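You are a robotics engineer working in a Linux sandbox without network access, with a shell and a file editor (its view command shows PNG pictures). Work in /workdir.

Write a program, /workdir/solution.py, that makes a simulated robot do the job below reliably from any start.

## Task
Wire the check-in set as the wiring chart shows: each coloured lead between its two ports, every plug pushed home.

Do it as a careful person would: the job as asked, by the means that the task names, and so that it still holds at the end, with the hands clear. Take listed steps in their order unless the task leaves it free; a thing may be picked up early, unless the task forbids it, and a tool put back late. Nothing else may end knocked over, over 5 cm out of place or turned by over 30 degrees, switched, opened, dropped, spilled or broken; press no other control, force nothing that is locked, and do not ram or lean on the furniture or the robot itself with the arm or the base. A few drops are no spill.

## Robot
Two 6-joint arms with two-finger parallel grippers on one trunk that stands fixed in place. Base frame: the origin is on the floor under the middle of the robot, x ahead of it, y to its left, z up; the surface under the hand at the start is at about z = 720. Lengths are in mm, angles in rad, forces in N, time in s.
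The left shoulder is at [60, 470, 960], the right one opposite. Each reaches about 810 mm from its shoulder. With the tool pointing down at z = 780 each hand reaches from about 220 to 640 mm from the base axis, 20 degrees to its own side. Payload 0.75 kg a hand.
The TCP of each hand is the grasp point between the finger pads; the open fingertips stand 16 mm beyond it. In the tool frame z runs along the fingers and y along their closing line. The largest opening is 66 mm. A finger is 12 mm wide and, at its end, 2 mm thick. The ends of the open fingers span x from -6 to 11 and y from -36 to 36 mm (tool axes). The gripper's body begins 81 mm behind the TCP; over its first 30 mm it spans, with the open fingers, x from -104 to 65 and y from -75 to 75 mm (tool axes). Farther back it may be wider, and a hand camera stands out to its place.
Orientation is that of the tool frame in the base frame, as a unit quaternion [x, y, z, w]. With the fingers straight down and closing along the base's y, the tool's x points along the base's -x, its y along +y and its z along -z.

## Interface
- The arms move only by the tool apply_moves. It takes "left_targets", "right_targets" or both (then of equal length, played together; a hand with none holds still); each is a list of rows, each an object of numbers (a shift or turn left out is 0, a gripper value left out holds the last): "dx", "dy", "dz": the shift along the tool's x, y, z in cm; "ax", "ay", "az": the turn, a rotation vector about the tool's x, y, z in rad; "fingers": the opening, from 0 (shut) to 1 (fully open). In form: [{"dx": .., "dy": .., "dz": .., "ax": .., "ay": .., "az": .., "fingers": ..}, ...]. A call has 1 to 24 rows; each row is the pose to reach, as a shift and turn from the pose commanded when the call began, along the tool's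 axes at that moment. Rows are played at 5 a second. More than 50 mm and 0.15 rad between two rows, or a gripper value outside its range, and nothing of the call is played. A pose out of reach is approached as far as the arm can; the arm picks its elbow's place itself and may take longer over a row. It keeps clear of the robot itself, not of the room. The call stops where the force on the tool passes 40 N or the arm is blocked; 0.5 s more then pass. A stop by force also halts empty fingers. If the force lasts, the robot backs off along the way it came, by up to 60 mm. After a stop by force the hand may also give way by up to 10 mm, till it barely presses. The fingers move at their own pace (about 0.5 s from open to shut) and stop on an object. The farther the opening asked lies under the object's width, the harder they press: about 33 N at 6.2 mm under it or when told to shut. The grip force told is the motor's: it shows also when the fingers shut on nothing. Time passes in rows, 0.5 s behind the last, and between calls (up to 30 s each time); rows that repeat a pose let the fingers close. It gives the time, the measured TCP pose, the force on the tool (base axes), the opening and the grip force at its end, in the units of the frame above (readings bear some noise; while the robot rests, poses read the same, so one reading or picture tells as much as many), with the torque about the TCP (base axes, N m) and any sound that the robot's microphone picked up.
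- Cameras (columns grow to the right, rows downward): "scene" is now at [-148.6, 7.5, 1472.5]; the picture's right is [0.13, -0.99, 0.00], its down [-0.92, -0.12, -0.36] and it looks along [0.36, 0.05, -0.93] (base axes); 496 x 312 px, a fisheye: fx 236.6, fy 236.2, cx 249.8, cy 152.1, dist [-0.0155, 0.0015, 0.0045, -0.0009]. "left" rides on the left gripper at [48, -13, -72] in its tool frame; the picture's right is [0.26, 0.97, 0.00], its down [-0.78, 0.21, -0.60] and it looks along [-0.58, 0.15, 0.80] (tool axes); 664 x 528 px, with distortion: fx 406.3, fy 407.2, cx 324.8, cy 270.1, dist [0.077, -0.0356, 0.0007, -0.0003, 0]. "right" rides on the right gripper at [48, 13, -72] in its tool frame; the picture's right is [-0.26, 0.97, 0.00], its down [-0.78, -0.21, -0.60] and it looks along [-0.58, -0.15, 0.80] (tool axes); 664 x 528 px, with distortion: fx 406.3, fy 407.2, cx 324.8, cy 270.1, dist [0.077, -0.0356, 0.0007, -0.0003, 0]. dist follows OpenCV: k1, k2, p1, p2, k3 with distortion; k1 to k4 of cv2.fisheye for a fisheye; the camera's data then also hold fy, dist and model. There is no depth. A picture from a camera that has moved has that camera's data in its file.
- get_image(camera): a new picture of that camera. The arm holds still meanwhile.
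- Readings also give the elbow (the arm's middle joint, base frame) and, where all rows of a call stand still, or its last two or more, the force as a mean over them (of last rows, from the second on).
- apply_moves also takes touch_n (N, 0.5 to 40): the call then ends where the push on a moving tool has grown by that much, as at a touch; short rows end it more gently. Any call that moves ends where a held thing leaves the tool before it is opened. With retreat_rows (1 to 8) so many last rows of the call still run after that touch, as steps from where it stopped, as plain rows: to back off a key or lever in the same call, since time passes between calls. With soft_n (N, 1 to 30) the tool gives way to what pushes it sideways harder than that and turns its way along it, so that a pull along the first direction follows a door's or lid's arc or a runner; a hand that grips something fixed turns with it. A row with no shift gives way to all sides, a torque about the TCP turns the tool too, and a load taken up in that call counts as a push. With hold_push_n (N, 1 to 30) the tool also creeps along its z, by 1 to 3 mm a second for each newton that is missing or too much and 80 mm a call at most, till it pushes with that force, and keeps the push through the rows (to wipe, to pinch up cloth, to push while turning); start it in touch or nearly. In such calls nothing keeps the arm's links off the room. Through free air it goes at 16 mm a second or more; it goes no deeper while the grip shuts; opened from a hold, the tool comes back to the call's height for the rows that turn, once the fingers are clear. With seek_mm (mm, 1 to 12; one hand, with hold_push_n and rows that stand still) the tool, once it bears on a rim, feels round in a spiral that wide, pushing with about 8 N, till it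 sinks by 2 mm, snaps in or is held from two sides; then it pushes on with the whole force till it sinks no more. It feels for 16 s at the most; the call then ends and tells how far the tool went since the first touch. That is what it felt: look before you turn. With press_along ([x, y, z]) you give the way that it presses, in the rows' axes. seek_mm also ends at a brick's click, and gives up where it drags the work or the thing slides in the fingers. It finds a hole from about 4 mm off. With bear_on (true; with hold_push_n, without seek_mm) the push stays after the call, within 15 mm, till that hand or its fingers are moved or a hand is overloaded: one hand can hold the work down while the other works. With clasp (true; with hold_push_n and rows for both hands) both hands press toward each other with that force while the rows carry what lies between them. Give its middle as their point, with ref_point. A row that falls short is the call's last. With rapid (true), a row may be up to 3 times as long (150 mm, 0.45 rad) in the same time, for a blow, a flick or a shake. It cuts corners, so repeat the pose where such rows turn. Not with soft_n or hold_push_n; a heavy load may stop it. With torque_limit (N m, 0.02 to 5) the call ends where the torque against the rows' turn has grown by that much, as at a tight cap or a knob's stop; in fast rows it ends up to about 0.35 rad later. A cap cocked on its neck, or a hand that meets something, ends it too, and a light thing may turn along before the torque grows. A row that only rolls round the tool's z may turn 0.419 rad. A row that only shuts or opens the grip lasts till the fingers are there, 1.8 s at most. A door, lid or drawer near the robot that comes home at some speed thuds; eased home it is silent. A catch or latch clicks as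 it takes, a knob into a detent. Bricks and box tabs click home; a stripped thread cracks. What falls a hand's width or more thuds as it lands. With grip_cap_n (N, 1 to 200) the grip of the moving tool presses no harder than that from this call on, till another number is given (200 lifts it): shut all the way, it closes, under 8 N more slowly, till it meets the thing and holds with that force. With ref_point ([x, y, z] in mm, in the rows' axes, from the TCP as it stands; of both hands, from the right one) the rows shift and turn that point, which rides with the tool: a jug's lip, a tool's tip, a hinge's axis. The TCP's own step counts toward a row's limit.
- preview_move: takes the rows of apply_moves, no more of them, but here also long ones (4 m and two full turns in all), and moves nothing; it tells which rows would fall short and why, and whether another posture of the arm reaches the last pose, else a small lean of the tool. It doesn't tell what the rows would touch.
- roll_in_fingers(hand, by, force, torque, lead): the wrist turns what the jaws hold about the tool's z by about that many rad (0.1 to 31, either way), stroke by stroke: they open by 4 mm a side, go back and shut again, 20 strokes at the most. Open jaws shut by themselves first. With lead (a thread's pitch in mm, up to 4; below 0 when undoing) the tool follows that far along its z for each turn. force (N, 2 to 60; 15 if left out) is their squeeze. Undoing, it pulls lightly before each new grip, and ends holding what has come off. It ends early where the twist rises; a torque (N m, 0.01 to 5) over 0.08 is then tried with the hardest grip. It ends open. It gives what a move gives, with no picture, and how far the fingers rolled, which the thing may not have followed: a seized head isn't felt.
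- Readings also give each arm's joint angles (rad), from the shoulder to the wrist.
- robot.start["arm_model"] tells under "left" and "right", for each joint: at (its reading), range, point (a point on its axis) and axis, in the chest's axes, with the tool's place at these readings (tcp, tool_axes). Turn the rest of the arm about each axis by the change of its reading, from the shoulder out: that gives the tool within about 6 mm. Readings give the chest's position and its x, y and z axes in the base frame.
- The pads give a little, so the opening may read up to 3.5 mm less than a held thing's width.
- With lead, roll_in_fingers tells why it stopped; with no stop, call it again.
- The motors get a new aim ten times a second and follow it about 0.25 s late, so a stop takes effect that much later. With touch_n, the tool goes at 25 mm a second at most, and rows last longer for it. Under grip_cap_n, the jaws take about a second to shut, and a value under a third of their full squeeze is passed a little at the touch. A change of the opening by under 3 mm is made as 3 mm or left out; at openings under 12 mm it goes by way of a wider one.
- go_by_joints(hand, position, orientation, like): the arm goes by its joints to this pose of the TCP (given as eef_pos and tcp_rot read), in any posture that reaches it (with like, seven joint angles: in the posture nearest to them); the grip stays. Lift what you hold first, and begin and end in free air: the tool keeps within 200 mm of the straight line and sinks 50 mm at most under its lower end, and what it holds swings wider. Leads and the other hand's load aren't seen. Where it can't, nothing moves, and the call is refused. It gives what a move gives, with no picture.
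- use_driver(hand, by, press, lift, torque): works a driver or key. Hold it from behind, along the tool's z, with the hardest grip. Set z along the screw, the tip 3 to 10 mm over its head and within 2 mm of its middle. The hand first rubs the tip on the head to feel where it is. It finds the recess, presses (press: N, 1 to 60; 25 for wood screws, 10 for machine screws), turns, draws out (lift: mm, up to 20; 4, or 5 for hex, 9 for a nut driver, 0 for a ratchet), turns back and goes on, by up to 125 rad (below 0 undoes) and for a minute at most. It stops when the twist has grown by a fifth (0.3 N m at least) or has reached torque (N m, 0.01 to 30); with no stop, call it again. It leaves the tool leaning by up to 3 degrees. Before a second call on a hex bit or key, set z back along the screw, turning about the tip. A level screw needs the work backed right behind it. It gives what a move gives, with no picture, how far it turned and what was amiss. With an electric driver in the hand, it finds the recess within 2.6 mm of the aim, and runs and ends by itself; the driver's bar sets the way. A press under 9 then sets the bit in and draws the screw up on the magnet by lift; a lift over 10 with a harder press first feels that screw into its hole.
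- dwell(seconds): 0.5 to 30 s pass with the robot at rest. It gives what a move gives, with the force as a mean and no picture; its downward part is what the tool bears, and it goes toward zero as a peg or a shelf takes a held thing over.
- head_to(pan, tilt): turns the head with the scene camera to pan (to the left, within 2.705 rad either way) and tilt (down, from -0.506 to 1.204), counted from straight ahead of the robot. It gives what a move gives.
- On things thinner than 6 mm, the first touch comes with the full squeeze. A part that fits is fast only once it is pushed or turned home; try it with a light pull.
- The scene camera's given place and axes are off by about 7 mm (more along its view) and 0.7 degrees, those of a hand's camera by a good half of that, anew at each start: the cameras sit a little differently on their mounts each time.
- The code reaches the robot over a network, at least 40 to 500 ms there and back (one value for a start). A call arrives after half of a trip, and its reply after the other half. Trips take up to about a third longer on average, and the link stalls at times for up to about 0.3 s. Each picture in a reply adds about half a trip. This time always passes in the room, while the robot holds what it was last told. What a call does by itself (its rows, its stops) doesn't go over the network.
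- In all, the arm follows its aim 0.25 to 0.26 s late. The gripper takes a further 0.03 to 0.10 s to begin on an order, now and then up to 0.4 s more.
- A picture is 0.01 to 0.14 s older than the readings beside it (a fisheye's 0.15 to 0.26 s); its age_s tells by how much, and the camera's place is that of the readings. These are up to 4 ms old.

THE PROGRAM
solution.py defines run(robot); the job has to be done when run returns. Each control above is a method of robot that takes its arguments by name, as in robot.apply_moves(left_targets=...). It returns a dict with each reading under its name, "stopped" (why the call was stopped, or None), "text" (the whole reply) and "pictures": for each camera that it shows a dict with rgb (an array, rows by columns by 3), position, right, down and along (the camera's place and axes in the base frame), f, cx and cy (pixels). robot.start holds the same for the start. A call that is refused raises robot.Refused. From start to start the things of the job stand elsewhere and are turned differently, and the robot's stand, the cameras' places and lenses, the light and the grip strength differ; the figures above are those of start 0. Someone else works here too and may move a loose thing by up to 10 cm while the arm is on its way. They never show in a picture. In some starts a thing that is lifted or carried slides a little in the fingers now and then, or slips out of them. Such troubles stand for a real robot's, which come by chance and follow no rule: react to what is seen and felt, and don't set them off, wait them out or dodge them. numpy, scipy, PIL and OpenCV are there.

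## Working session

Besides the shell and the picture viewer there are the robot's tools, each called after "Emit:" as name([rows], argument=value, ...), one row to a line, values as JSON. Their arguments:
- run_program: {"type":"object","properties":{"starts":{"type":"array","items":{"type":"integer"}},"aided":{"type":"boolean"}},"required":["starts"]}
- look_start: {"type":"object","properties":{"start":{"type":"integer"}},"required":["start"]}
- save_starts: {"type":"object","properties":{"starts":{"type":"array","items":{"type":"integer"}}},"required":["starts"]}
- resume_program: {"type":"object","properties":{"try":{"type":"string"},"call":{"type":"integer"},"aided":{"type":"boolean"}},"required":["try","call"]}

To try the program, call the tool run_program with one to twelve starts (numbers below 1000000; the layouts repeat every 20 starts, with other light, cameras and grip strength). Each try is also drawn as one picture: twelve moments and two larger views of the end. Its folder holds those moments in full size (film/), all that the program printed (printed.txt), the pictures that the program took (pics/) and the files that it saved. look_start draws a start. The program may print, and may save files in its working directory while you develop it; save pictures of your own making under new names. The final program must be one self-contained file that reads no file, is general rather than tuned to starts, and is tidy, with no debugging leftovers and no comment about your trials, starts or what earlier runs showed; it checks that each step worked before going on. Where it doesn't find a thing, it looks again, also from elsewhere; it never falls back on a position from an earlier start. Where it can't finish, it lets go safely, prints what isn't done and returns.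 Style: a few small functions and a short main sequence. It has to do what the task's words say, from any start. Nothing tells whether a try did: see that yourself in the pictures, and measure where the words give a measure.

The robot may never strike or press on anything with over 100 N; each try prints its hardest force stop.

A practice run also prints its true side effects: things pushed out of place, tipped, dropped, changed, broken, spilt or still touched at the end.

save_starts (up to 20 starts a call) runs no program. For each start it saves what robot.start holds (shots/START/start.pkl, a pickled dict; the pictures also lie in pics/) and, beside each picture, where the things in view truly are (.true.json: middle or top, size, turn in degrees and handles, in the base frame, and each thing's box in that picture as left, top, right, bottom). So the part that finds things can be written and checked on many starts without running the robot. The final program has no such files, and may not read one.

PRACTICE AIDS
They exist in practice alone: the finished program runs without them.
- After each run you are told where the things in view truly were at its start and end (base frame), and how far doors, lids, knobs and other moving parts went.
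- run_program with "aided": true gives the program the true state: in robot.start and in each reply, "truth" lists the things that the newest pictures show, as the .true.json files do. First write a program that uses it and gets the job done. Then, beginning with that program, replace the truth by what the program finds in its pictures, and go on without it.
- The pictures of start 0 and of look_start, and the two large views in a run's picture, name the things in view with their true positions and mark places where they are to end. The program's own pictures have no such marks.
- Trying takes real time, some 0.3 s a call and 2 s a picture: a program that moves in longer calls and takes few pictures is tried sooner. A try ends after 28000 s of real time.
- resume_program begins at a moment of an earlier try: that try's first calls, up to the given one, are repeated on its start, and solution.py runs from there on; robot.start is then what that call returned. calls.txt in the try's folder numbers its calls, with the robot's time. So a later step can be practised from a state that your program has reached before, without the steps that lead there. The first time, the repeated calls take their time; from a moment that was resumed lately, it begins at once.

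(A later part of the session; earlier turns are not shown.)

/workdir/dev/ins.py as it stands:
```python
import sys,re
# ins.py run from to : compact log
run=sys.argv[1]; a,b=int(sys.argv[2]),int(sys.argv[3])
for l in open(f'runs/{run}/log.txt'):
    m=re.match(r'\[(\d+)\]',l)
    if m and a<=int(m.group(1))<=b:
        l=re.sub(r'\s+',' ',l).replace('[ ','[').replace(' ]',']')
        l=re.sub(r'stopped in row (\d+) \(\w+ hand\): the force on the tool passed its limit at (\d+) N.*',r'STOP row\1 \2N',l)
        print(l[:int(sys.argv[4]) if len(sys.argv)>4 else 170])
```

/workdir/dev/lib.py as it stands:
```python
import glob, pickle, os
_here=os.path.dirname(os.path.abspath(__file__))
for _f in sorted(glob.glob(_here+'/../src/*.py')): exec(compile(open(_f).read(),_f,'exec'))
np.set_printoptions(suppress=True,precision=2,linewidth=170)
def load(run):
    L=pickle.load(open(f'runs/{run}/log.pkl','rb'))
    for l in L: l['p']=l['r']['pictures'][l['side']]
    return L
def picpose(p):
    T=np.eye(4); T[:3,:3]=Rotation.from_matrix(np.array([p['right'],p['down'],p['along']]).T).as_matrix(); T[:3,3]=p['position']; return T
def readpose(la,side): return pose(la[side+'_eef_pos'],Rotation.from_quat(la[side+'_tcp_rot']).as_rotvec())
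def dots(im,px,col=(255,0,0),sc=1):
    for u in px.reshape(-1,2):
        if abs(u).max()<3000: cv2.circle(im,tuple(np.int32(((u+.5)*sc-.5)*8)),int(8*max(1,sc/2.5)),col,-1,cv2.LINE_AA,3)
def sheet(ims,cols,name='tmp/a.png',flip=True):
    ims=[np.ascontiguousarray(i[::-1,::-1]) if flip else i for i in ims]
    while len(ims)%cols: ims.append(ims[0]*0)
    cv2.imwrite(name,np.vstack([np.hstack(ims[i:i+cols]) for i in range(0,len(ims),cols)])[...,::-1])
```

Emit:
run_program(starts=[4,5,6,7,8,9,10,11,12,13,14,15], aided=true)

```text
start 4: the program ran to its end; ended at 1107 s after 797 calls; force stops 4, the hardest at 46 N; side effects: none; picture: runs/016_start4/film.png
truly, at the start (base frame, mm): green lead middle [254.0, 209.0, 723.0]; green plug middle [366.0, 273.0, 725.0], turned -91.0 degrees; green plug middle [363.0, 141.0, 725.0], turned -91.0 degrees; orange lead middle [260.0, -13.0, 724.0]; orange plug middle [379.0, 35.0, 725.0], turned -99.0 degrees; orange plug middle [359.0, -96.0, 725.0], turned -99.0 degrees; blue lead middle [320.0, -81.0, 723.0]; blue plug middle [451.0, -72.0, 727.0], turned -116.0 degrees; blue plug middle [392.0, -191.0, 727.0], turned -116.0 degrees; red lead middle [327.0, -302.0, 723.0]; red plug middle [444.0, -246.0, 726.0], turned -95.0 degrees; red plug middle [432.0, -378.0, 726.0], turned -95.0 degrees
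truly, at the end (base frame, mm): green lead middle [363.0, 141.0, 742.0]; green plug middle [466.0, 238.0, 761.0], turned -90.0 degrees; orange lead middle [358.0, 60.0, 740.0]; orange plug middle [466.0, 128.0, 761.0], turned -90.0 degrees; blue lead middle [359.0, -169.0, 739.0]; blue plug middle [469.0, -240.0, 761.0], turned -90.0 degrees; red lead middle [364.0, -248.0, 743.0]; red plug middle [466.0, -142.0, 762.0], turned -90.0 degrees; red plug middle [466.0, -354.0, 761.0], turned -90.0 degrees; short rail middle [325.0, 397.0, 728.0], turned 0.0 degrees; short rail middle [325.0, 443.0, 728.0], turned 0.0 degrees; long rail middle [380.0, 489.0, 728.0], turned 0.0 degrees; long rail middle [380.0, 535.0, 728.0], turned 0.0 degrees; side wall middle [425.0, 588.0, 754.0], turned 0.0 degrees; side wall middle [425.0, 632.0, 754.0], turned 0.0 degrees; wall stand middle [425.0, 610.0, 728.0], turned -90.0 degrees
[41] r30 rDC [-21, -197, -5] L(-42,0,0,14)r5 put
[88] r30 oA [-107, -48, -9] L(8,0,0,33)r5 f1.0 in@9 ok@13/1.2,-0.7 x-0.0 USB 2
[191] l10 oC [-87, 82, -21] put
[225] l30 gA [-103, 191, -1] f1.0 in@6 ok@15/1.2,-0.7 x-1.4 USB 1
[303] l30 gC [-99, 327, 41] f0.4 in@9 ok@13/0.9,-0.6 x-0.7 PRINTER
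[382] r30 bLAN [-77, -146, -26] f0.2 in@3 ok@13s/1.6,-0.5 x-0.1 DOOR LOCKS
[459] r30 bLAN [-17, -24, 0] L(-42,0,0,14)r5 nopick
[496] r20 rDC [-33, -331, -30] f1.0 in@6 ok@12s/1.3,-0.5 x-0.3 POWER
[568] l30 oC [-54, 147, -1] f0.3 in@15 ok@15/1.0,-0.5 x-0.8 KEY WRITER
[638] r30 bLAN [-13, -3, 5] L(-42,0,0,14)r5 f1.3 in@3 ok@15/1.3,-0.7 x-0.1 LAN 2
[715] r20 rDC [-55, -84, 34] f1.8 in@6 ok@15s/1.4,-1.2 x-0.4 DC IN
review x-0.4 x-0.1 x-0.3 x0.1 x0.0 x-0.3 x-1.6 x-0.6
All leads are plugged in.
calls 797 t 1107.0 cpu 65

start 5: the program ran to its end; ended at 816 s after 692 calls; force stops 2, the hardest at 40 N; side effects: none; picture: runs/016_start5/film.png
truly, at the start (base frame, mm): green lead middle [262.0, 72.0, 724.0]; green plug middle [355.0, 173.0, 725.0], turned -69.0 degrees; green plug middle [378.0, 38.0, 725.0], turned -71.0 degrees; orange lead middle [290.0, -43.0, 724.0]; orange plug middle [401.0, -14.0, 726.0], turned -111.0 degrees; orange plug middle [391.0, -134.0, 725.0], turned -108.0 degrees; blue lead middle [289.0, -138.0, 723.0]; blue plug middle [409.0, -84.0, 727.0], turned -96.0 degrees; blue plug middle [394.0, -215.0, 727.0], turned -96.0 degrees; red lead middle [322.0, -272.0, 723.0]; red plug middle [458.0, -272.0, 726.0], turned -125.0 degrees; red plug middle [382.0, -380.0, 726.0], turned -125.0 degrees; short rail middle [325.0, 397.0, 728.0], turned 0.0 degrees; wiring chart middle [746.0, -34.0, 853.0], turned -98.0 degrees
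truly, at the end (base frame, mm): green lead middle [362.0, 139.0, 742.0]; green plug middle [466.0, 238.0, 761.0], turned -90.0 degrees; orange lead middle [358.0, 63.0, 739.0]; blue lead middle [359.0, -166.0, 739.0]; blue plug middle [469.0, -240.0, 761.0], turned -90.0 degrees; red lead middle [365.0, -256.0, 742.0]; red plug middle [466.0, -142.0, 761.0], turned -90.0 degrees; red plug middle [466.0, -354.0, 761.0], turned -90.0 degrees; short rail middle [325.0, 397.0, 728.0], turned 0.0 degrees; short rail middle [325.0, 443.0, 728.0], turned 0.0 degrees; long rail middle [380.0, 489.0, 728.0], turned 0.0 degrees; long rail middle [380.0, 535.0, 728.0], turned 0.0 degrees; side wall middle [425.0, 588.0, 754.0], turned 0.0 degrees; side wall middle [425.0, 632.0, 754.0], turned 0.0 degrees; wall stand middle [425.0, 610.0, 728.0], turned -90.0 degrees; red goal wall middle [314.0, 755.0, 750.0], turned -90.0 degrees
[42] l30 oC [-66, 31, -20] f-0.3 in@15 ok@13/0.9,-0.3 x-0.2 KEY WRITER
[121] r30 oA [-76, -86, -38] L(39,0,0,0)r5 f1.0 in@6 NO@15/-1.3,-3.0 x-3.1 retake ok@15/-0.7,-1.0 x-1.1 USB 2
[234] r30 rDC [-10, -229, -34] f1.7 in@6 ok@13/1.6,-1.2 x0.1 DC IN
[311] r20 rDC [-86, -338, -42] f0.3 in@6 ok@13s/0.8,-0.8 x-0.4 POWER
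[399] l30 gA [-75, 96, 12] f1.0 in@9 ok@13/1.1,-0.6 x-0.4 USB 1
[474] l30 gC [-112, 228, 18] f-0.5 in@9 ok@13/1.3,-0.7 x-0.6 PRINTER
[546] r30 bLAN [-60, -35, -6] f0.8 in@3 ok@13/1.2,-0.3 x0.3 LAN 2
[614] r30 bLAN [-75, -166, -6] f-0.2 in@3 ok@13s/1.5,-0.4 x-0.1 DOOR LOCKS
review x-0.3 x-0.4 x0.1 x-0.2 x-1.2 x-0.1 x-0.4 x-0.6
All leads are plugged in.
calls 692 t 816.2 cpu 49

start 6: the program ran to its end; ended at 1421 s after 924 calls; force stops 9, the hardest at 51 N; side effects: none; picture: runs/016_start6/film.png
truly, at the start (base frame, mm): green lead middle [395.0, 232.0, 723.0]; green plug middle [504.0, 299.0, 725.0], turned -89.0 degrees; green plug middle [506.0, 167.0, 725.0], turned -89.0 degrees; orange lead middle [351.0, 35.0, 723.0]; orange plug middle [479.0, 29.0, 725.0], turned -124.0 degrees; orange plug middle [406.0, -82.0, 725.0], turned -124.0 degrees; blue lead middle [351.0, -153.0, 723.0]; blue plug middle [480.0, -98.0, 727.0], turned -106.0 degrees; blue plug middle [443.0, -224.0, 727.0], turned -106.0 degrees; red lead middle [389.0, -378.0, 723.0]; red plug middle [498.0, -308.0, 726.0], turned -88.0 degrees; red plug middle [503.0, -440.0, 726.0], turned -88.0 degrees; short rail middle [375.0, 347.0, 728.0], turned 0.0 degrees
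truly, at the end (base frame, mm): green lead middle [413.0, 91.0, 742.0]; green plug middle [516.0, -8.0, 761.0], turned -90.0 degrees; orange lead middle [408.0, 13.0, 740.0]; orange plug middle [516.0, 78.0, 761.0], turned -90.0 degrees; orange plug middle [516.0, -54.0, 761.0], turned -90.0 degrees; blue lead middle [412.0, -237.0, 740.0]; blue plug middle [519.0, -290.0, 761.0], turned -90.0 degrees; red lead middle [414.0, -298.0, 743.0]; red plug middle [516.0, -404.0, 761.0], turned -91.0 degrees; short rail middle [375.0, 393.0, 728.0], turned 0.0 degrees; short rail middle [375.0, 347.0, 728.0], turned 0.0 degrees; long rail middle [430.0, 439.0, 728.0], turned 0.0 degrees; long rail middle [430.0, 485.0, 728.0], turned 0.0 degrees; side wall middle [475.0, 538.0, 754.0], turned 0.0 degrees; side wall middle [475.0, 582.0, 754.0], turned 0.0 degrees; wall stand middle [475.0, 560.0, 728.0], turned -90.0 degrees
[46] l30 oC [-39, 121, -33] f-0.3 in@9 ok@13/1.2,-0.2 x0.9 KEY WRITER
[151] r30 oA [-112, 11, -34] missing1 L(39,-6,0,0)r5 nopick
[201] r30 bLAN [-58, 42, -10] f0.2 in@3 ok@13/1.6,-0.4 x-0.2 LAN 2
[277] l35 gA [-10, 268, 0] L(-42,0,0,14)r5 nopick
[339] r30 oA [-146, 28, -42] missing1 f1.3 in@9 ok@13s/1.0,-0.9 x-0.2 USB 2
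[437] r20 rDC [-13, -339, 2] L(-16,0,0,29)r4 f0.9 in@6 ok@13s/1.6,-1.0 x-0.2 POWER
[548] r25 rDC [-18, -209, -6] missing1 L(-42,0,0,14)r5 f0.9 in@3 ok@13s/1.4,-1.0 x-0.4 DC IN
[648] r30 bLAN [-76, -125, 2] L(24,0,0,25)r5 f0.2 in@3 ok@13s/1.2,-0.6 x-0.2 DOOR LOCKS
[726] l35 gC [-12, 401, 2] put
[762] l30 gC [-54, 288, -5] f0.0 in@6 ok@12/1.6,-0.8 x-0.9 PRINTER
[832] l35 gA [-16, 253, 31] L(12,0,0,33)r5 f1.4 in@6 ok@15/2.0,-0.8 x-0.9 USB 1
review x-0.9 x-0.3 x-0.9 x-0.0 x0.1 x-0.7 x-0.4 x-0.3
All leads are plugged in.
calls 924 t 1420.4 cpu 77

start 7: the program ran to its end; ended at 1268 s after 1111 calls; force stops 13, the hardest at 50 N; side effects: none; picture: runs/016_start7/film.png
truly, at the start (base frame, mm): green lead middle [287.0, 283.0, 723.0]; green plug middle [409.0, 323.0, 725.0], turned -103.0 degrees; green plug middle [380.0, 194.0, 725.0], turned -103.0 degrees; orange lead middle [305.0, -48.0, 723.0]; orange plug middle [413.0, 23.0, 725.0], turned -88.0 degrees; orange plug middle [418.0, -109.0, 725.0], turned -88.0 degrees; blue lead middle [336.0, -144.0, 725.0]; blue plug middle [447.0, -75.0, 727.0], turned -88.0 degrees; blue plug middle [451.0, -206.0, 727.0], turned -88.0 degrees; red lead middle [339.0, -241.0, 723.0]; red plug middle [441.0, -163.0, 726.0], turned -83.0 degrees; red plug middle [457.0, -294.0, 726.0], turned -83.0 degrees; wiring chart middle [748.0, -56.0, 853.0], turned -91.0 degrees
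truly, at the end (base frame, mm): green lead middle [363.0, 141.0, 741.0]; green plug middle [466.0, 42.0, 761.0], turned -90.0 degrees; orange lead middle [365.0, 65.0, 735.0]; orange plug middle [466.0, -5.0, 761.0], turned -88.0 degrees; blue lead middle [359.0, -169.0, 741.0]; red lead middle [365.0, -247.0, 739.0]; red plug middle [466.0, -354.0, 761.0], turned -90.0 degrees; short rail middle [325.0, 397.0, 728.0], turned 0.0 degrees; short rail middle [325.0, 443.0, 728.0], turned 0.0 degrees; long rail middle [380.0, 489.0, 728.0], turned 0.0 degrees; long rail middle [380.0, 535.0, 728.0], turned 0.0 degrees; side wall middle [425.0, 588.0, 754.0], turned 0.0 degrees; side wall middle [425.0, 632.0, 754.0], turned 0.0 degrees; wall stand middle [425.0, 610.0, 728.0], turned -90.0 degrees; red goal wall middle [313.0, 755.0, 750.0], turned -90.0 degrees
[42] l30 oC [-53, 73, 2] f-0.4 in@12 ok@13s/0.5,-0.4 x-0.1 KEY WRITER
[148] r30 oA [-49, -61, -17] missing1 f0.6 in@6 ok@13/1.1,-0.5 x-0.2 USB 2
[246] l35 gA [-87, 241, -13] f0.8 in@12 ok@13/1.2,-1.0 x-0.1 USB 1
[325] l30 gC [-60, 369, 47] L(-4,0,0,30)r5 f-1.0 in@6 ok@12/0.8,-0.1 x-0.3 PRINTER
[403] r30 rDC [-24, -111, 7] f0.9 in@6 ok@18/1.8,-1.2 x0.3 DC IN
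[478] r20 rDC [-9, -244, -1] L(-42,0,0,14)r5 nopick
[510] r30 bLAN [-68, -153, -34] put
[544] r30 bLAN [-14, 2, -22] L(-42,0,0,14)r5 nopick
[572] r20 rDC [-8, -238, -3] L(-42,0,0,14)r5 f0.2 NOIN@5 f0.5 in@6 ok@13s/1.5,-1.0 x0.3 POWER
[671] r30 bLAN [-60, -195, -45] f-0.2 in@6 ok@13/0.2,-0.0 x0.1 DOOR LOCKS
- missing1 xNONE
- missing1 xNONE
- missing1 xNONE
[844] r30 bLAN [-14, 56, 1] L(0,0,0,32)r0 nopick
[869] l0 bLAN [-45, 75, -141] nopick
[882] r30 bLAN [-28, 90, 42] L(0,0,0,32)r0 put
[915] r30 bLAN [-53, -43, 4] f0.7 in@3 ok@15/1.3,-1.0 x0.3 LAN 2
review x0.1 x0.1 x-0.1 x0.5 x-4.2 retake NO@33ssssss/6.5,2.7 x0.3 xNONE x0.0 x0.0
[1016] l30 gA [-10, 115, -10] L(-42,0,0,14)r5 f0.5 in@9 ok@22s/1.3,-1.1 x-0.2 USB 1
review x0.0 x-0.1 x-0.1 x-0.2 x0.6 x-0.3 x-0.7 x0.1
All leads are plugged in.
calls 1111 t 1268.3 cpu 83

start 8: the program ran to its end; ended at 1126 s after 681 calls; force stops 2, the hardest at 46 N; side effects: none; picture: runs/016_start8/film.png
truly, at the start (base frame, mm): green lead middle [284.0, 130.0, 723.0]; green plug middle [389.0, 204.0, 725.0], turned -85.0 degrees; green plug middle [400.0, 73.0, 725.0], turned -85.0 degrees; orange lead middle [330.0, -109.0, 723.0]; orange plug middle [412.0, -9.0, 725.0], turned -70.0 degrees; orange plug middle [457.0, -133.0, 725.0], turned -70.0 degrees; blue lead middle [277.0, -22.0, 724.0]; blue plug middle [394.0, 37.0, 727.0], turned -94.0 degrees; blue plug middle [386.0, -95.0, 727.0], turned -93.0 degrees; red lead middle [281.0, -317.0, 723.0]; red plug middle [391.0, -249.0, 726.0], turned -89.0 degrees; red plug middle [394.0, -381.0, 726.0], turned -89.0 degrees
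truly, at the end (base frame, mm): green lead middle [363.0, 139.0, 741.0]; green plug middle [466.0, 42.0, 761.0], turned -90.0 degrees; orange lead middle [431.0, -25.0, 761.0]; orange plug middle [464.0, 123.0, 760.0], turned -72.0 degrees; orange plug middle [465.0, -5.0, 761.0], turned -86.0 degrees; blue lead middle [433.0, -177.0, 762.0]; blue plug middle [468.0, -239.0, 761.0], turned -93.0 degrees; red lead middle [365.0, -247.0, 739.0]; red plug middle [466.0, -142.0, 760.0], turned -90.0 degrees; red plug middle [466.0, -354.0, 762.0], turned -90.0 degrees; short rail middle [325.0, 397.0, 728.0], turned 0.0 degrees; short rail middle [325.0, 443.0, 728.0], turned 0.0 degrees; long rail middle [380.0, 489.0, 728.0], turned 0.0 degrees; long rail middle [380.0, 535.0, 728.0], turned 0.0 degrees; side wall middle [425.0, 588.0, 754.0], turned 0.0 degrees; side wall middle [425.0, 632.0, 754.0], turned 0.0 degrees
[42] l30 oC [-55, 46, 20] f-0.1 in@6 ok@13/1.4,-0.1 x0.2 KEY WRITER
[120] r30 oA [-10, -81, -15] f1.0 in@6 ok@15/1.1,-0.9 x0.1 USB 2
[198] r30 bLAN [-75, 86, -7] L(20,0,0,32)r5 f1.1 in@3 ok@15/0.8,-0.5 x0.2 LAN 2
[283] r30 rDC [-75, -199, 1] f1.1 in@6 ok@15/1.5,-1.0 x-0.5 DC IN
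[363] r25 bLAN [-106, 46, 50] L(24,0,0,32)r5 f0.5 in@9 ok@22sssss/1.5,-0.0 x-1.1 DOOR LOCKS
[451] r20 rDC [-71, -335, -36] f1.0 in@3 ok@12s/1.7,-1.3 x-0.4 POWER
[534] l30 gA [-66, 124, 5] f1.2 in@6 ok@13/1.4,-1.0 x-0.6 USB 1
[601] l30 gC [-77, 257, 14] f-0.2 in@9 ok@12/0.6,-0.7 x-0.4 PRINTER
review x-0.8 x-2.3 x-0.5 x-1.2 x-0.4 x-1.1 x-1.0 x0.1
All leads are plugged in.
calls 681 t 1125.8 cpu 47

start 9: the program ran to its end; ended at 762 s after 645 calls; force stops 3, the hardest at 40 N; side effects: none; picture: runs/016_start9/film.png
truly, at the start (base frame, mm): green lead middle [273.0, 243.0, 724.0]; green plug middle [396.0, 284.0, 725.0], turned -102.0 degrees; green plug middle [364.0, 148.0, 726.0], turned -106.0 degrees; orange lead middle [325.0, 135.0, 723.0]; orange plug middle [448.0, 175.0, 725.0], turned -103.0 degrees; orange plug middle [418.0, 47.0, 725.0], turned -103.0 degrees; blue lead middle [307.0, -73.0, 724.0]; blue plug middle [438.0, -76.0, 727.0], turned -122.0 degrees; blue plug middle [369.0, -188.0, 727.0], turned -122.0 degrees; red lead middle [316.0, -186.0, 723.0]; red plug middle [435.0, -136.0, 726.0], turned -98.0 degrees; red plug middle [417.0, -267.0, 726.0], turned -98.0 degrees; short rail middle [325.0, 397.0, 728.0], turned 0.0 degrees
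truly, at the end (base frame, mm): green lead middle [363.0, 139.0, 742.0]; green plug middle [466.0, 238.0, 761.0], turned -90.0 degrees; orange lead middle [358.0, 61.0, 740.0]; orange plug middle [466.0, 128.0, 761.0], turned -90.0 degrees; blue lead middle [359.0, -167.0, 740.0]; red lead middle [365.0, -247.0, 739.0]; red plug middle [466.0, -142.0, 761.0], turned -90.0 degrees; red plug middle [466.0, -354.0, 761.0], turned -91.0 degrees; short rail middle [325.0, 397.0, 728.0], turned 0.0 degrees; short rail middle [325.0, 443.0, 728.0], turned 0.0 degrees; long rail middle [380.0, 489.0, 728.0], turned 0.0 degrees; long rail middle [380.0, 535.0, 728.0], turned 0.0 degrees; side wall middle [425.0, 588.0, 754.0], turned 0.0 degrees; side wall middle [425.0, 632.0, 754.0], turned 0.0 degrees; wall stand middle [425.0, 610.0, 728.0], turned -90.0 degrees
[42] l30 oA [-48, 94, -13] f1.4 in@9 ok@18/1.0,-1.0 x-0.8 USB 2
[123] l30 gA [-101, 193, -10] f0.9 in@6 ok@13/1.2,-0.7 x-0.4 USB 1
[204] l30 oC [-15, 226, 8] f0.1 in@12 ok@12/0.9,-0.5 x-0.6 KEY WRITER
[281] l30 gC [-74, 331, 44] f0.3 in@9 ok@12s/0.2,-0.5 x-0.3 PRINTER
[355] r20 rDC [-49, -218, -7] f0.7 in@9 ok@12s/0.7,-0.5 x-0.4 POWER
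[426] r20 rDC [-32, -83, 23] f1.8 in@6 ok@13/1.8,-1.1 x-0.1 DC IN
[497] r30 bLAN [-33, -31, -32] f0.5 in@3 ok@18/1.2,-1.1 x-0.2 LAN 2
[567] r30 bLAN [-120, -166, -33] f-0.1 in@3 ok@12s/0.3,-0.3 x-0.2 DOOR LOCKS
review x-0.4 x-0.1 x-0.5 x-0.5 x-0.3 x-0.3 x-0.3 x-0.2
All leads are plugged in.
calls 645 t 762.3 cpu 44

start 10: the program ran to its end; ended at 834 s after 676 calls; force stops 2, the hardest at 40 N; side effects: none; picture: runs/016_start10/film.png
truly, at the start (base frame, mm): green lead middle [283.0, 155.0, 723.0]; green plug middle [411.0, 164.0, 725.0], turned -117.0 degrees; green plug middle [352.0, 46.0, 725.0], turned -117.0 degrees; orange lead middle [313.0, -115.0, 723.0]; orange plug middle [411.0, -35.0, 725.0], turned -82.0 degrees; orange plug middle [433.0, -165.0, 725.0], turned -82.0 degrees; blue lead middle [257.0, -150.0, 724.0]; blue plug middle [361.0, -75.0, 728.0], turned -84.0 degrees; blue plug middle [378.0, -203.0, 727.0], turned -85.0 degrees; red lead middle [269.0, -289.0, 723.0]; red plug middle [394.0, -254.0, 726.0], turned -105.0 degrees; red plug middle [360.0, -381.0, 726.0], turned -105.0 degrees; short rail middle [325.0, 397.0, 728.0], turned 0.0 degrees; short rail middle [325.0, 443.0, 728.0], turned 0.0 degrees
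truly, at the end (base frame, mm): green lead middle [363.0, 140.0, 740.0]; green plug middle [466.0, 238.0, 761.0], turned -90.0 degrees; orange lead middle [358.0, 60.0, 740.0]; blue lead middle [359.0, -165.0, 739.0]; blue plug middle [469.0, -240.0, 761.0], turned -90.0 degrees; red lead middle [364.0, -249.0, 742.0]; red plug middle [466.0, -142.0, 761.0], turned -90.0 degrees; red plug middle [466.0, -354.0, 761.0], turned -90.0 degrees; short rail middle [325.0, 397.0, 728.0], turned 0.0 degrees; short rail middle [325.0, 443.0, 728.0], turned 0.0 degrees; long rail middle [380.0, 489.0, 728.0], turned 0.0 degrees; long rail middle [380.0, 535.0, 728.0], turned 0.0 degrees; side wall middle [425.0, 588.0, 754.0], turned 0.0 degrees; side wall middle [425.0, 632.0, 754.0], turned 0.0 degrees; wall stand middle [425.0, 610.0, 728.0], turned -90.0 degrees
[54] l30 gA [-115, 90, -27] f0.8 in@6 ok@13/1.2,-0.9 x-0.3 USB 1
[132] l30 gC [-54, 210, -7] f0.1 in@9 ok@13/0.5,-0.6 x-0.0 PRINTER
[210] l30 oC [-55, 17, 7] f0.1 in@15 ok@15s/0.7,-0.2 x-0.6 KEY WRITER
[285] r30 oA [-36, -113, -42] L(39,-12,0,0)r5 f0.9 in@6 ok@13/1.2,-0.4 x0.1 USB 2
[366] r30 rDC [-72, -207, -15] f1.5 in@6 ok@18/1.5,-1.1 x-0.2 DC IN
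[455] r20 rDC [-106, -338, -43] f-1.2 in@6 ok@12s/0.2,1.1 x-0.0 POWER
[523] r30 bLAN [-120, 78, 41] L(0,0,18,0)r5 f0.8 in@3 ok@13/1.2,-0.2 x0.2 LAN 2
[597] r30 bLAN [-90, -153, 2] f0.5 in@3 ok@13/1.5,-0.5 x0.2 DOOR LOCKS
review x-0.0 x0.0 x-0.1 x0.1 x0.2 x-0.2 x-0.5 x-0.3
All leads are plugged in.
calls 676 t 833.6 cpu 49

start 11: the program ran to its end; ended at 863 s after 762 calls; force stops 4, the hardest at 47 N; side effects: none; picture: runs/016_start11/film.png
truly, at the start (base frame, mm): green lead middle [307.0, 53.0, 723.0]; green plug middle [411.0, 128.0, 725.0], turned -85.0 degrees; green plug middle [422.0, -3.0, 725.0], turned -85.0 degrees; orange lead middle [269.0, -34.0, 724.0]; orange plug middle [354.0, 63.0, 725.0], turned -72.0 degrees; orange plug middle [394.0, -63.0, 725.0], turned -72.0 degrees; blue lead middle [335.0, -204.0, 723.0]; blue plug middle [454.0, -153.0, 727.0], turned -97.0 degrees; blue plug middle [440.0, -285.0, 727.0], turned -96.0 degrees; red lead middle [274.0, -324.0, 724.0]; red plug middle [403.0, -343.0, 726.0], turned -68.0 degrees; short rail middle [325.0, 347.0, 728.0], turned 0.0 degrees; short rail middle [325.0, 393.0, 728.0], turned 0.0 degrees
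truly, at the end (base frame, mm): green lead middle [363.0, 91.0, 740.0]; green plug middle [466.0, 188.0, 761.0], turned -90.0 degrees; orange lead middle [358.0, 11.0, 740.0]; blue lead middle [359.0, -215.0, 740.0]; blue plug middle [469.0, -146.0, 761.0], turned -90.0 degrees; blue plug middle [469.0, -290.0, 762.0], turned -90.0 degrees; red lead middle [364.0, -299.0, 742.0]; red plug middle [466.0, -192.0, 761.0], turned -89.0 degrees; red plug middle [466.0, -404.0, 761.0], turned -90.0 degrees; short rail middle [325.0, 393.0, 728.0], turned 0.0 degrees; short rail middle [325.0, 347.0, 728.0], turned 0.0 degrees; long rail middle [380.0, 439.0, 728.0], turned 0.0 degrees; long rail middle [380.0, 485.0, 728.0], turned 0.0 degrees; side wall middle [425.0, 538.0, 754.0], turned 0.0 degrees; side wall middle [425.0, 582.0, 754.0], turned 0.0 degrees; wall stand middle [425.0, 560.0, 728.0], turned -90.0 degrees
[27] r30 oA [-72, 41, 18] f0.9 in@6 ok@15/1.4,-0.8 x0.3 USB 2
[104] l30 oC [-112, 167, 13] f-0.1 in@15 ok@18/0.7,-0.3 x-0.6 KEY WRITER
[186] r30 bLAN [-14, -55, -6] L(-42,0,0,14)r5 nopick
[223] l30 gC [-55, 230, 4] nofeel f-0.6 in@6 ok@12/0.8,-0.6 x-0.1 PRINTER
[318] l30 gA [-44, 95, -17] f0.7 in@3 ok@15/1.6,-1.0 x-0.1 USB 1
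[394] r35 rDC [-116, -116, 24] f1.7 in@6 ok@13/2.9,0.2 x0.1 DC IN
[467] r35 rDC [-60, -241, -6] L(39,-6,0,0)r5 put
[504] r20 bLAN [-29, -186, -6] nopick
[519] r20 rDC [-54, -311, -31] f-1.1 in@3 ok@12s/-0.4,0.9 x-0.4 POWER
[588] r30 bLAN [-13, -39, -2] L(-42,0,0,14)r5 f0.9 in@3 ok@15/1.1,-0.4 x0.4 LAN 2
[663] r20 bLAN [-29, -186, -6] f0.3 NOIN@5 f1.1 in@3 ok@13s/0.7,-0.3 x-0.1 DOOR LOCKS
review x0.1 x0.1 x-0.6 x-0.0 x0.2 x0.2 x-0.4 x-0.2
All leads are plugged in.
calls 762 t 862.9 cpu 55

start 12: the program ran to its end; ended at 973 s after 748 calls; force stops 5, the hardest at 40 N; side effects: none; picture: runs/016_start12/film.png
truly, at the start (base frame, mm): green lead middle [341.0, 174.0, 723.0]; green plug middle [406.0, 284.0, 725.0], turned -61.0 degrees; green plug middle [470.0, 169.0, 725.0], turned -61.0 degrees; orange lead middle [323.0, 51.0, 725.0]; orange plug middle [437.0, 105.0, 726.0], turned -95.0 degrees; orange plug middle [430.0, -19.0, 725.0], turned -96.0 degrees; blue lead middle [376.0, 7.0, 723.0]; blue plug middle [502.0, 39.0, 727.0], turned -105.0 degrees; blue plug middle [467.0, -88.0, 727.0], turned -106.0 degrees; red lead middle [363.0, -375.0, 723.0]; red plug middle [445.0, -276.0, 726.0], turned -70.0 degrees; red plug middle [490.0, -400.0, 726.0], turned -70.0 degrees; short rail middle [375.0, 397.0, 728.0], turned 0.0 degrees; short rail middle [375.0, 443.0, 728.0], turned 0.0 degrees
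truly, at the end (base frame, mm): green lead middle [413.0, 141.0, 742.0]; green plug middle [516.0, 238.0, 761.0], turned -90.0 degrees; orange lead middle [408.0, 65.0, 740.0]; orange plug middle [516.0, 128.0, 761.0], turned -90.0 degrees; blue lead middle [415.0, -150.0, 736.0]; red lead middle [415.0, -248.0, 740.0]; red plug middle [516.0, -354.0, 761.0], turned -90.0 degrees; short rail middle [375.0, 397.0, 728.0], turned 0.0 degrees; short rail middle [375.0, 443.0, 728.0], turned 0.0 degrees; long rail middle [430.0, 489.0, 728.0], turned 0.0 degrees; long rail middle [430.0, 535.0, 728.0], turned 0.0 degrees; side wall middle [475.0, 588.0, 754.0], turned 0.0 degrees; side wall middle [475.0, 632.0, 754.0], turned 0.0 degrees; wall stand middle [475.0, 610.0, 728.0], turned -90.0 degrees; red goal wall middle [363.0, 755.0, 750.0], turned -90.0 degrees; corner post middle [304.0, 760.0, 762.0], turned -90.0 degrees
[41] r30 bLAN [-52, -41, -15] put
[80] r35 bLAN [-17, 90, 30] L(0,0,0,32)r0 f0.6 in@3 ok@13s/1.3,-0.4 x0.0 LAN 2
[157] l30 gC [-112, 342, 29] f-0.4 in@6 ok@12/0.8,-0.4 x0.1 PRINTER
[235] l30 gA [-48, 226, 29] f0.5 in@6 ok@15/1.3,-0.5 x0.1 USB 1
[315] l30 oC [-79, 155, 5] f-0.3 NOIN@15 f-0.4 in@12 ok@13/0.9,-0.4 x0.5 KEY WRITER
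[439] r35 oA [-80, -46, -21] L(39,0,0,0)r5 f1.1 in@6 ok@18s/1.3,-0.6 x0.1 USB 2
[522] r35 rDC [-71, -221, 19] L(39,0,0,0)r5 f1.7 in@6 ok@13s/1.7,-1.1 x-0.3 DC IN
[601] r25 rDC [-28, -347, -36] f0.7 in@6 ok@13s/1.2,-0.2 x-0.2 POWER
[668] r30 bLAN [-62, -175, -21] f0.4 in@3 ok@13s/0.9,-0.0 x-0.4 DOOR LOCKS
review x-0.3 x-0.3 x-0.6 x-0.4 x-0.1 x-0.1 x0.8 x-0.2
All leads are plugged in.
calls 748 t 973.0 cpu 51

start 13: the program ran to its end; ended at 827 s after 554 calls; force stops 2, the hardest at 40 N; side effects: none; picture: runs/016_start13/film.png
truly, at the start (base frame, mm): green lead middle [286.0, 141.0, 723.0]; green plug middle [400.0, 200.0, 725.0], turned -93.0 degrees; green plug middle [392.0, 68.0, 725.0], turned -93.0 degrees; orange lead middle [324.0, -12.0, 724.0]; orange plug middle [460.0, -11.0, 725.0], turned -119.0 degrees; orange plug middle [373.0, -133.0, 726.0], turned -126.0 degrees; blue lead middle [335.0, -156.0, 723.0]; blue plug middle [438.0, -76.0, 727.0], turned -88.0 degrees; blue plug middle [455.0, -209.0, 727.0], turned -83.0 degrees; red lead middle [307.0, -396.0, 723.0]; red plug middle [367.0, -282.0, 726.0], turned -59.0 degrees; red plug middle [436.0, -395.0, 726.0], turned -59.0 degrees; short rail middle [325.0, 397.0, 728.0], turned 0.0 degrees; wiring chart middle [709.0, -42.0, 853.0], turned -88.0 degrees
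truly, at the end (base frame, mm): green lead middle [363.0, 139.0, 740.0]; green plug middle [466.0, 238.0, 761.0], turned -90.0 degrees; green plug middle [466.0, 42.0, 761.0], turned -90.0 degrees; orange lead middle [358.0, 62.0, 740.0]; orange plug middle [466.0, 128.0, 761.0], turned -90.0 degrees; orange plug middle [466.0, -4.0, 761.0], turned -90.0 degrees; blue lead middle [359.0, -167.0, 740.0]; blue plug middle [469.0, -96.0, 761.0], turned -90.0 degrees; red lead middle [307.0, -396.0, 723.0]; red plug middle [436.0, -395.0, 726.0], turned -59.0 degrees; short rail middle [325.0, 397.0, 728.0], turned 0.0 degrees; short rail middle [325.0, 443.0, 728.0], turned 0.0 degrees; long rail middle [380.0, 489.0, 728.0], turned 0.0 degrees; long rail middle [380.0, 535.0, 728.0], turned 0.0 degrees; side wall middle [425.0, 588.0, 754.0], turned 0.0 degrees; side wall middle [425.0, 632.0, 754.0], turned 0.0 degrees
[26] l30 oC [-8, 32, -28] f0.1 in@12 ok@15/0.5,-0.3 x0.7 KEY WRITER
[109] r30 oA [-96, -90, -45] f1.4 NOIN@5 f1.0 in@6 ok@13/1.1,-0.8 x-0.9 USB 2
[211] l30 gA [-74, 117, -3] f1.1 NOIN@15 f1.3 in@6 ok@13/1.2,-1.1 x-0.2 USB 1
[334] l30 gC [-65, 251, 9] f0.4 in@9 ok@12/0.6,-0.7 x-0.0 PRINTER
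[408] r30 bLAN [-31, -26, 2] f0.6 in@3 ok@12s/1.5,-0.1 x-0.5 LAN 2
[479] r20 bLAN [-13, -158, 7] f0.6 in@3 ok@13s/1.2,-0.7 x0.1 DOOR LOCKS
   ~^^^^^^^^
  File "solution.py", line 676, in play
    self.read(self.robot.apply_moves(**{f"{self.side}_targets": rows}, rapid=rapid))
              ~~~~~~~~~~~~~~~~~~~~~~^^^^^^^^^^^^^^^^^^^^^^^^^^^^^^^^^^^^^^^^^^^^^^^
  File "solution.py", line 1287, in g
    out=f(**kw); ST['n']+=1; ST['k']+=k=='get_image'; ST['t']=out.get('time_s',ST['t'])
           ~~~~~~~~~~~~^^
Refused: row 1 steps farther than a row can; nothing moved

calls 553 t 825.4 cpu 40

start 14: the program ran to its end; ended at 942 s after 634 calls; force stops 2, the hardest at 40 N; side effects: none; picture: runs/016_start14/film.png
truly, at the start (base frame, mm): green lead middle [300.0, 64.0, 723.0]; green plug middle [365.0, 173.0, 725.0], turned -64.0 degrees; green plug middle [429.0, 57.0, 725.0], turned -60.0 degrees; orange lead middle [292.0, -83.0, 724.0]; orange plug middle [391.0, -6.0, 725.0], turned -81.0 degrees; orange plug middle [412.0, -127.0, 725.0], turned -85.0 degrees; blue lead middle [280.0, -109.0, 723.0]; blue plug middle [406.0, -68.0, 727.0], turned -99.0 degrees; blue plug middle [375.0, -196.0, 727.0], turned -102.0 degrees; red lead middle [271.0, -316.0, 723.0]; red plug middle [394.0, -277.0, 726.0], turned -103.0 degrees; red plug middle [365.0, -405.0, 726.0], turned -103.0 degrees
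truly, at the end (base frame, mm): green lead middle [363.0, 139.0, 740.0]; green plug middle [466.0, 42.0, 761.0], turned -90.0 degrees; orange lead middle [358.0, 62.0, 740.0]; orange plug middle [466.0, -4.0, 761.0], turned -90.0 degrees; blue lead middle [359.0, -165.0, 739.0]; red lead middle [364.0, -249.0, 742.0]; red plug middle [466.0, -142.0, 761.0], turned -90.0 degrees; red plug middle [466.0, -354.0, 761.0], turned -90.0 degrees; short rail middle [325.0, 397.0, 728.0], turned 0.0 degrees; short rail middle [325.0, 443.0, 728.0], turned 0.0 degrees; long rail middle [380.0, 489.0, 728.0], turned 0.0 degrees; long rail middle [380.0, 535.0, 728.0], turned 0.0 degrees; side wall middle [425.0, 588.0, 754.0], turned 0.0 degrees; side wall middle [425.0, 632.0, 754.0], turned 0.0 degrees; wall stand middle [425.0, 610.0, 728.0], turned -90.0 degrees
[26] l30 oC [-75, 46, 8] f0.3 in@12 ok@13/1.0,-0.4 x-0.1 KEY WRITER
[105] r30 oA [-53, -77, -36] f0.9 in@6 ok@15/1.0,-0.8 x-0.4 USB 2
[184] r30 rDC [-71, -230, -14] f1.7 in@6 ok@15/1.8,-0.7 x-0.2 DC IN
[263] r20 rDC [-102, -362, -49] f0.9 in@6 ok@12s/1.1,-1.0 x-0.3 POWER
[338] r30 bLAN [-63, -19, -9] f1.1 in@3 ok@13/1.3,-0.8 x-0.5 LAN 2
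[414] r30 bLAN [-94, -148, -12] f-0.4 in@3 ok@12/0.3,0.2 x0.1 DOOR LOCKS
[484] l30 gA [-39, 114, 30] f1.2 in@6 ok@18/1.4,-1.5 x-0.5 USB 1
[553] l30 gC [-102, 230, 25] f0.4 in@9 ok@12s/0.6,-0.4 x-0.2 PRINTER
review x-0.7 x-0.0 x-0.7 x-0.4 x-0.3 x-0.4 x-0.1 x-0.3
All leads are plugged in.
calls 634 t 942.1 cpu 40

start 15: the program ran to its end; ended at 1075 s after 927 calls; force stops 10, the hardest at 48 N; side effects: none; picture: runs/016_start15/film.png
truly, at the start (base frame, mm): green lead middle [294.0, 202.0, 723.0]; green plug middle [422.0, 208.0, 725.0], turned -118.0 degrees; green plug middle [360.0, 91.0, 725.0], turned -118.0 degrees; orange lead middle [296.0, -184.0, 724.0]; orange plug middle [348.0, -67.0, 726.0], turned -54.0 degrees; orange plug middle [425.0, -174.0, 725.0], turned -55.0 degrees; blue lead middle [268.0, -169.0, 724.0]; blue plug middle [392.0, -119.0, 727.0], turned -101.0 degrees; blue plug middle [367.0, -250.0, 728.0], turned -94.0 degrees; red lead middle [305.0, -337.0, 723.0]; red plug middle [432.0, -316.0, 726.0], turned -111.0 degrees; red plug middle [384.0, -439.0, 726.0], turned -111.0 degrees; short rail middle [325.0, 347.0, 728.0], turned 0.0 degrees; wiring chart middle [727.0, -79.0, 853.0], turned -84.0 degrees; short rail middle [325.0, 393.0, 728.0], turned 0.0 degrees
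truly, at the end (base frame, mm): green lead middle [363.0, 89.0, 740.0]; green plug middle [466.0, 188.0, 761.0], turned -90.0 degrees; orange lead middle [358.0, 11.0, 740.0]; orange plug middle [466.0, 78.0, 761.0], turned -90.0 degrees; blue lead middle [359.0, -217.0, 739.0]; blue plug middle [469.0, -146.0, 761.0], turned -90.0 degrees; blue plug middle [469.0, -290.0, 761.0], turned -90.0 degrees; red lead middle [364.0, -297.0, 743.0]; red plug middle [466.0, -192.0, 761.0], turned -90.0 degrees; red plug middle [466.0, -404.0, 762.0], turned -90.0 degrees; short rail middle [325.0, 393.0, 728.0], turned 0.0 degrees; short rail middle [325.0, 347.0, 728.0], turned 0.0 degrees; long rail middle [380.0, 439.0, 728.0], turned 0.0 degrees; long rail middle [380.0, 485.0, 728.0], turned 0.0 degrees; side wall middle [425.0, 538.0, 754.0], turned 0.0 degrees; side wall middle [425.0, 582.0, 754.0], turned 0.0 degrees
[26] l25 gA [-107, 185, -28] f0.6 in@6 ok@18/1.1,-0.5 x-0.3 USB 1
[105] l30 gC [-42, 306, 25] f-0.4 in@9 ok@13/0.9,-0.5 x-0.1 PRINTER
[199] r20 oC [-120, 42, 36] put
[233] r30 oA [-40, -71, -19] f0.8 in@6 ok@15/1.9,-1.3 x0.3 USB 2
[312] r30 rDC [-34, -222, -22] L(39,-12,0,0)r5 nopick
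[351] r30 bLAN [-77, -21, -10] f0.8 in@3 ok@13/1.0,-1.0 x0.6 LAN 2
[428] l30 oC [-71, 159, 12] f0.0 NOIN@15 f0.0 NOIN@0 f-0.0 in@12 ok@18/0.8,-0.7 x0.2 KEY WRITER
[584] r10 bLAN [-102, -150, -10] put
[611] r30 rDC [-82, -344, -21] put
[638] r30 rDC [-56, -216, -24] L(39,0,0,0)r5 f1.5 in@6 ok@15/1.4,-1.0 x0.1 DC IN
[718] r35 bLAN [-54, -170, -1] f0.7 in@3 ok@13s/0.9,-1.0 x-2.6 retake NO@40ssssss/-1.0,0.2 x-2.4 DOOR LOCKS
[803] r20 rDC [-55, -309, -29] f1.8 NOIN@5 put
[849] r20 rDC [-53, -288, -21] f1.4 in@6 ok@12s/1.3,-1.1 x0.4 POWER
review x0.5 x0.4 x-0.5 x0.2 x0.1 x0.0 x0.1 x-0.7
All leads are plugged in.
calls 927 t 1074.6 cpu 64
```

```bash
cd /workdir && python3 dev/top.py 016_start8 2 0.85
```

```text
(no output)
```

View /workdir/tmp/a.png

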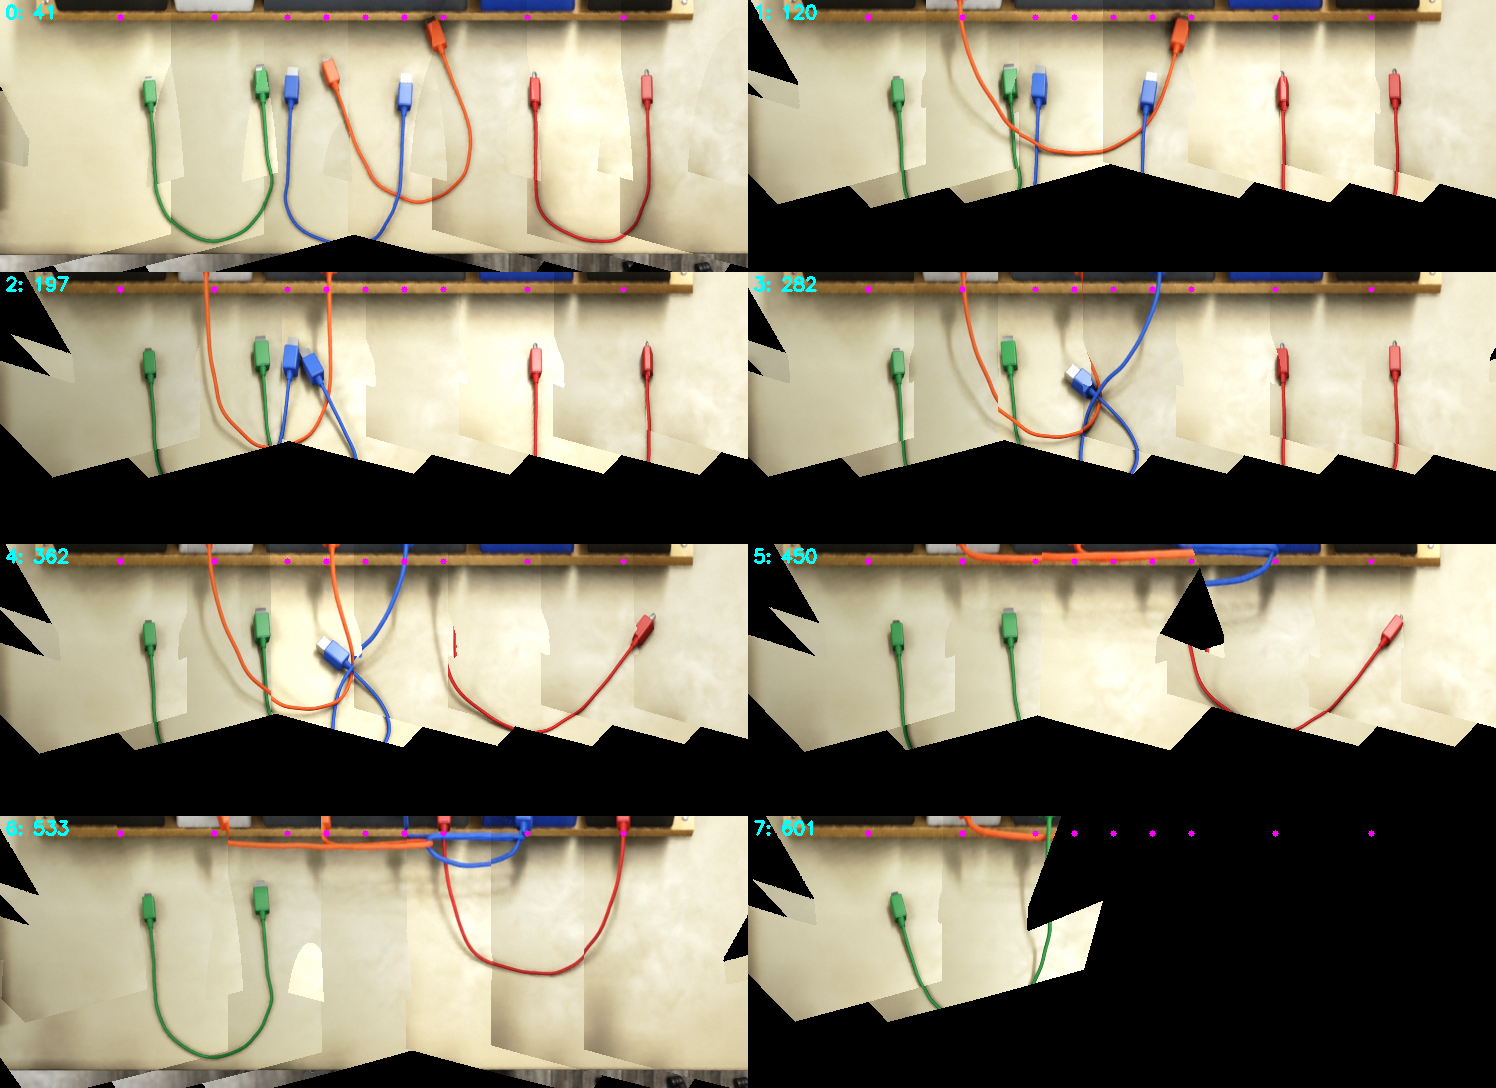

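```bash
cd /workdir && python3 dev/ins.py 016_start8 363 392 120 | grep -v "creep\|SEARCH"; RAW=1 python3 dev/v.py 016_start8 4 0.55 0 365 367 369 373 379 383 385 388 447 680 673 675; tail -4 runs/016_start13/calls.txt; grep -B12 "self.read(self.robot.apply" runs/016_start13/log.txt | grep -v "^ *[~^]*$" | cut -c1-150
```

```text
[363] PICK [363] r25 bLAN [-106, 46, 50] 
[369] LAND Landing(along=24, across=0, height=0, opening=31.9) 3802 5.0 
[374] refit (51, 52) [0. -0.4 0.2 0.1 0.1 0.1] tips [8.7 -0.4 18.5] 
[378] refit (8, 59) [-0. 0. 0. -0. -0. 0.] tips [-13.7 -1.8 0.9] 
[381] nose [-102.5 6.1 -12.7 -0.7 1.6 49.5] in [12.6 -0.2 -11.9 0.1 1.3 0.1] (29, 39) 1 m 0 True True w 15.0 truth [-119
[381] PICKED True 15.0 (29, 39) 
[383] nose [-39.4 24. 45.4 2.8 -2.3 1.9] in [14.4 -0.6 -12.7 0.2 0.1 -0.] (29, 37) 1 m 64 True True w 15.0 truth [-65. -
[384] nose [-39.4 23.7 45.5 2.8 -2.9 1.6] in [14.5 -0.7 -12.7 0.3 -0.5 -0.2] (30, 38) 1 m 65 True True w 15.0 truth [-65
[386] nose [-33.7 11.4 9.5 1.3 -0.4 0.5] in [13.8 -0.6 -12.4 0.2 -0.3 -0.5] (32, 38) 1 m 41 True True w 15.0 truth [-59.
[388] nose [-23.4 7.7 6.4 0.4 0.4 0.3] in [13.2 -0.4 -12.1 0.1 -0. -0.5] (33, 38) 1 m 51 True True w 15.0 truth [-48. -1
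550 823.0 s apply_moves
551 823.4 s get_image
552 825.4 s apply_moves
553 825.8 s get_image
  File "solution.py", line 1064, in pick_up
    found = survey(arm, plug, pitch, seated)
  File "solution.py", line 1033, in survey
    if not arm.move(*([] if tables else [pose((0, 0, 50)) @ hover]), hover, opening=60):
  File "solution.py", line 727, in move
    done = self.play(aims + aims[-1:], opening)
  File "solution.py", line 1296, in g
    n=ST['n']; r=f(*a,**k); after(r,n,*a,**k); return r
  File "solution.py", line 676, in play
    self.read(self.robot.apply_moves(**{f"{self.side}_targets": rows}, rapid=rapid))
```

View /workdir/tmp/a.png

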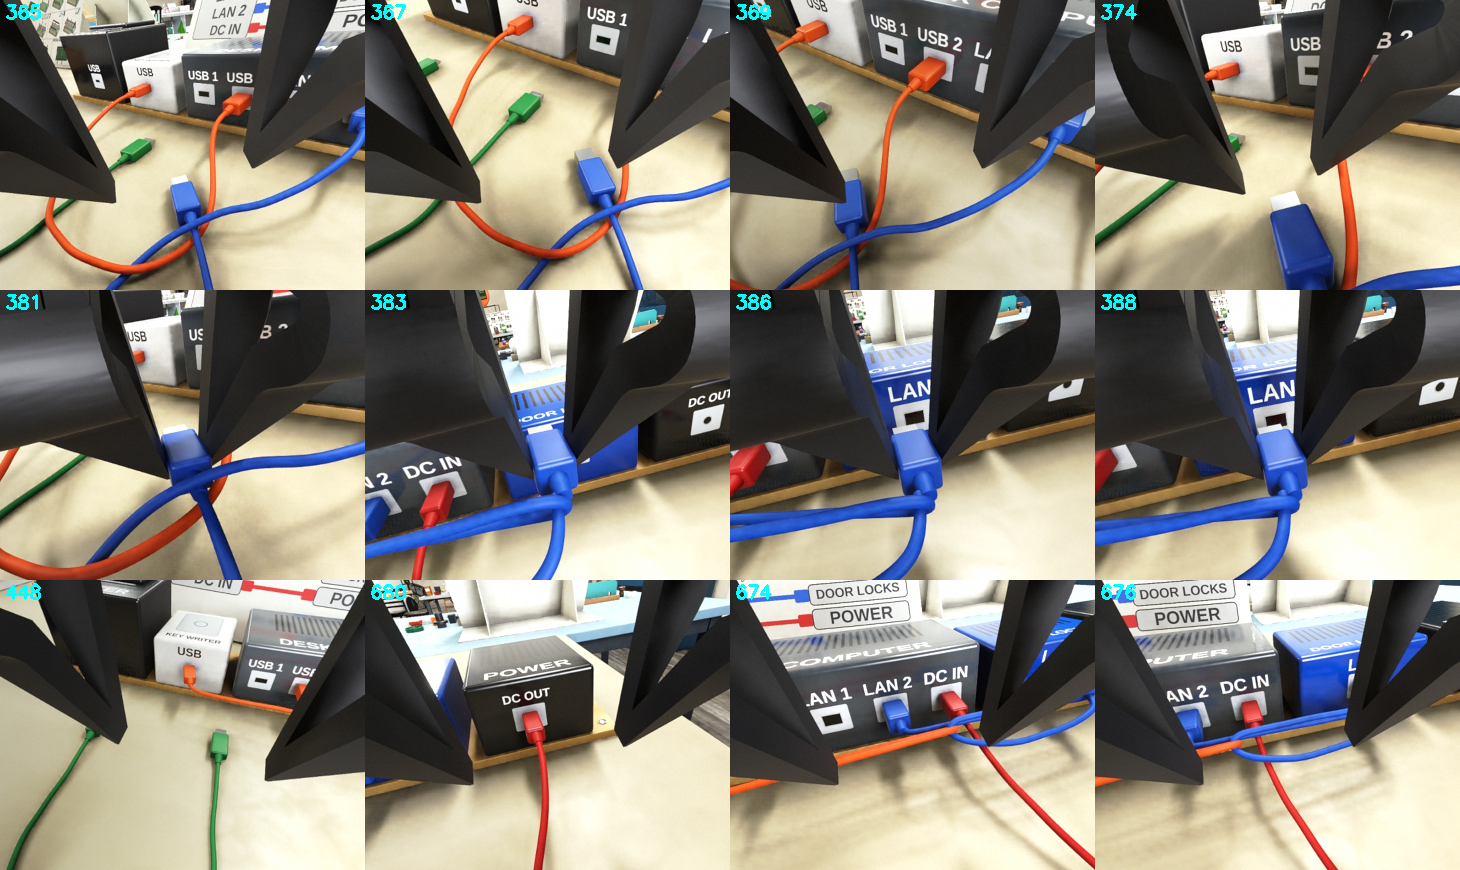

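```bash
cd /workdir && python3 dev/top.py 016_start7 2 0.85 0 2 5 7 9 10 13 14 16 17
```

```text
(no output)
```

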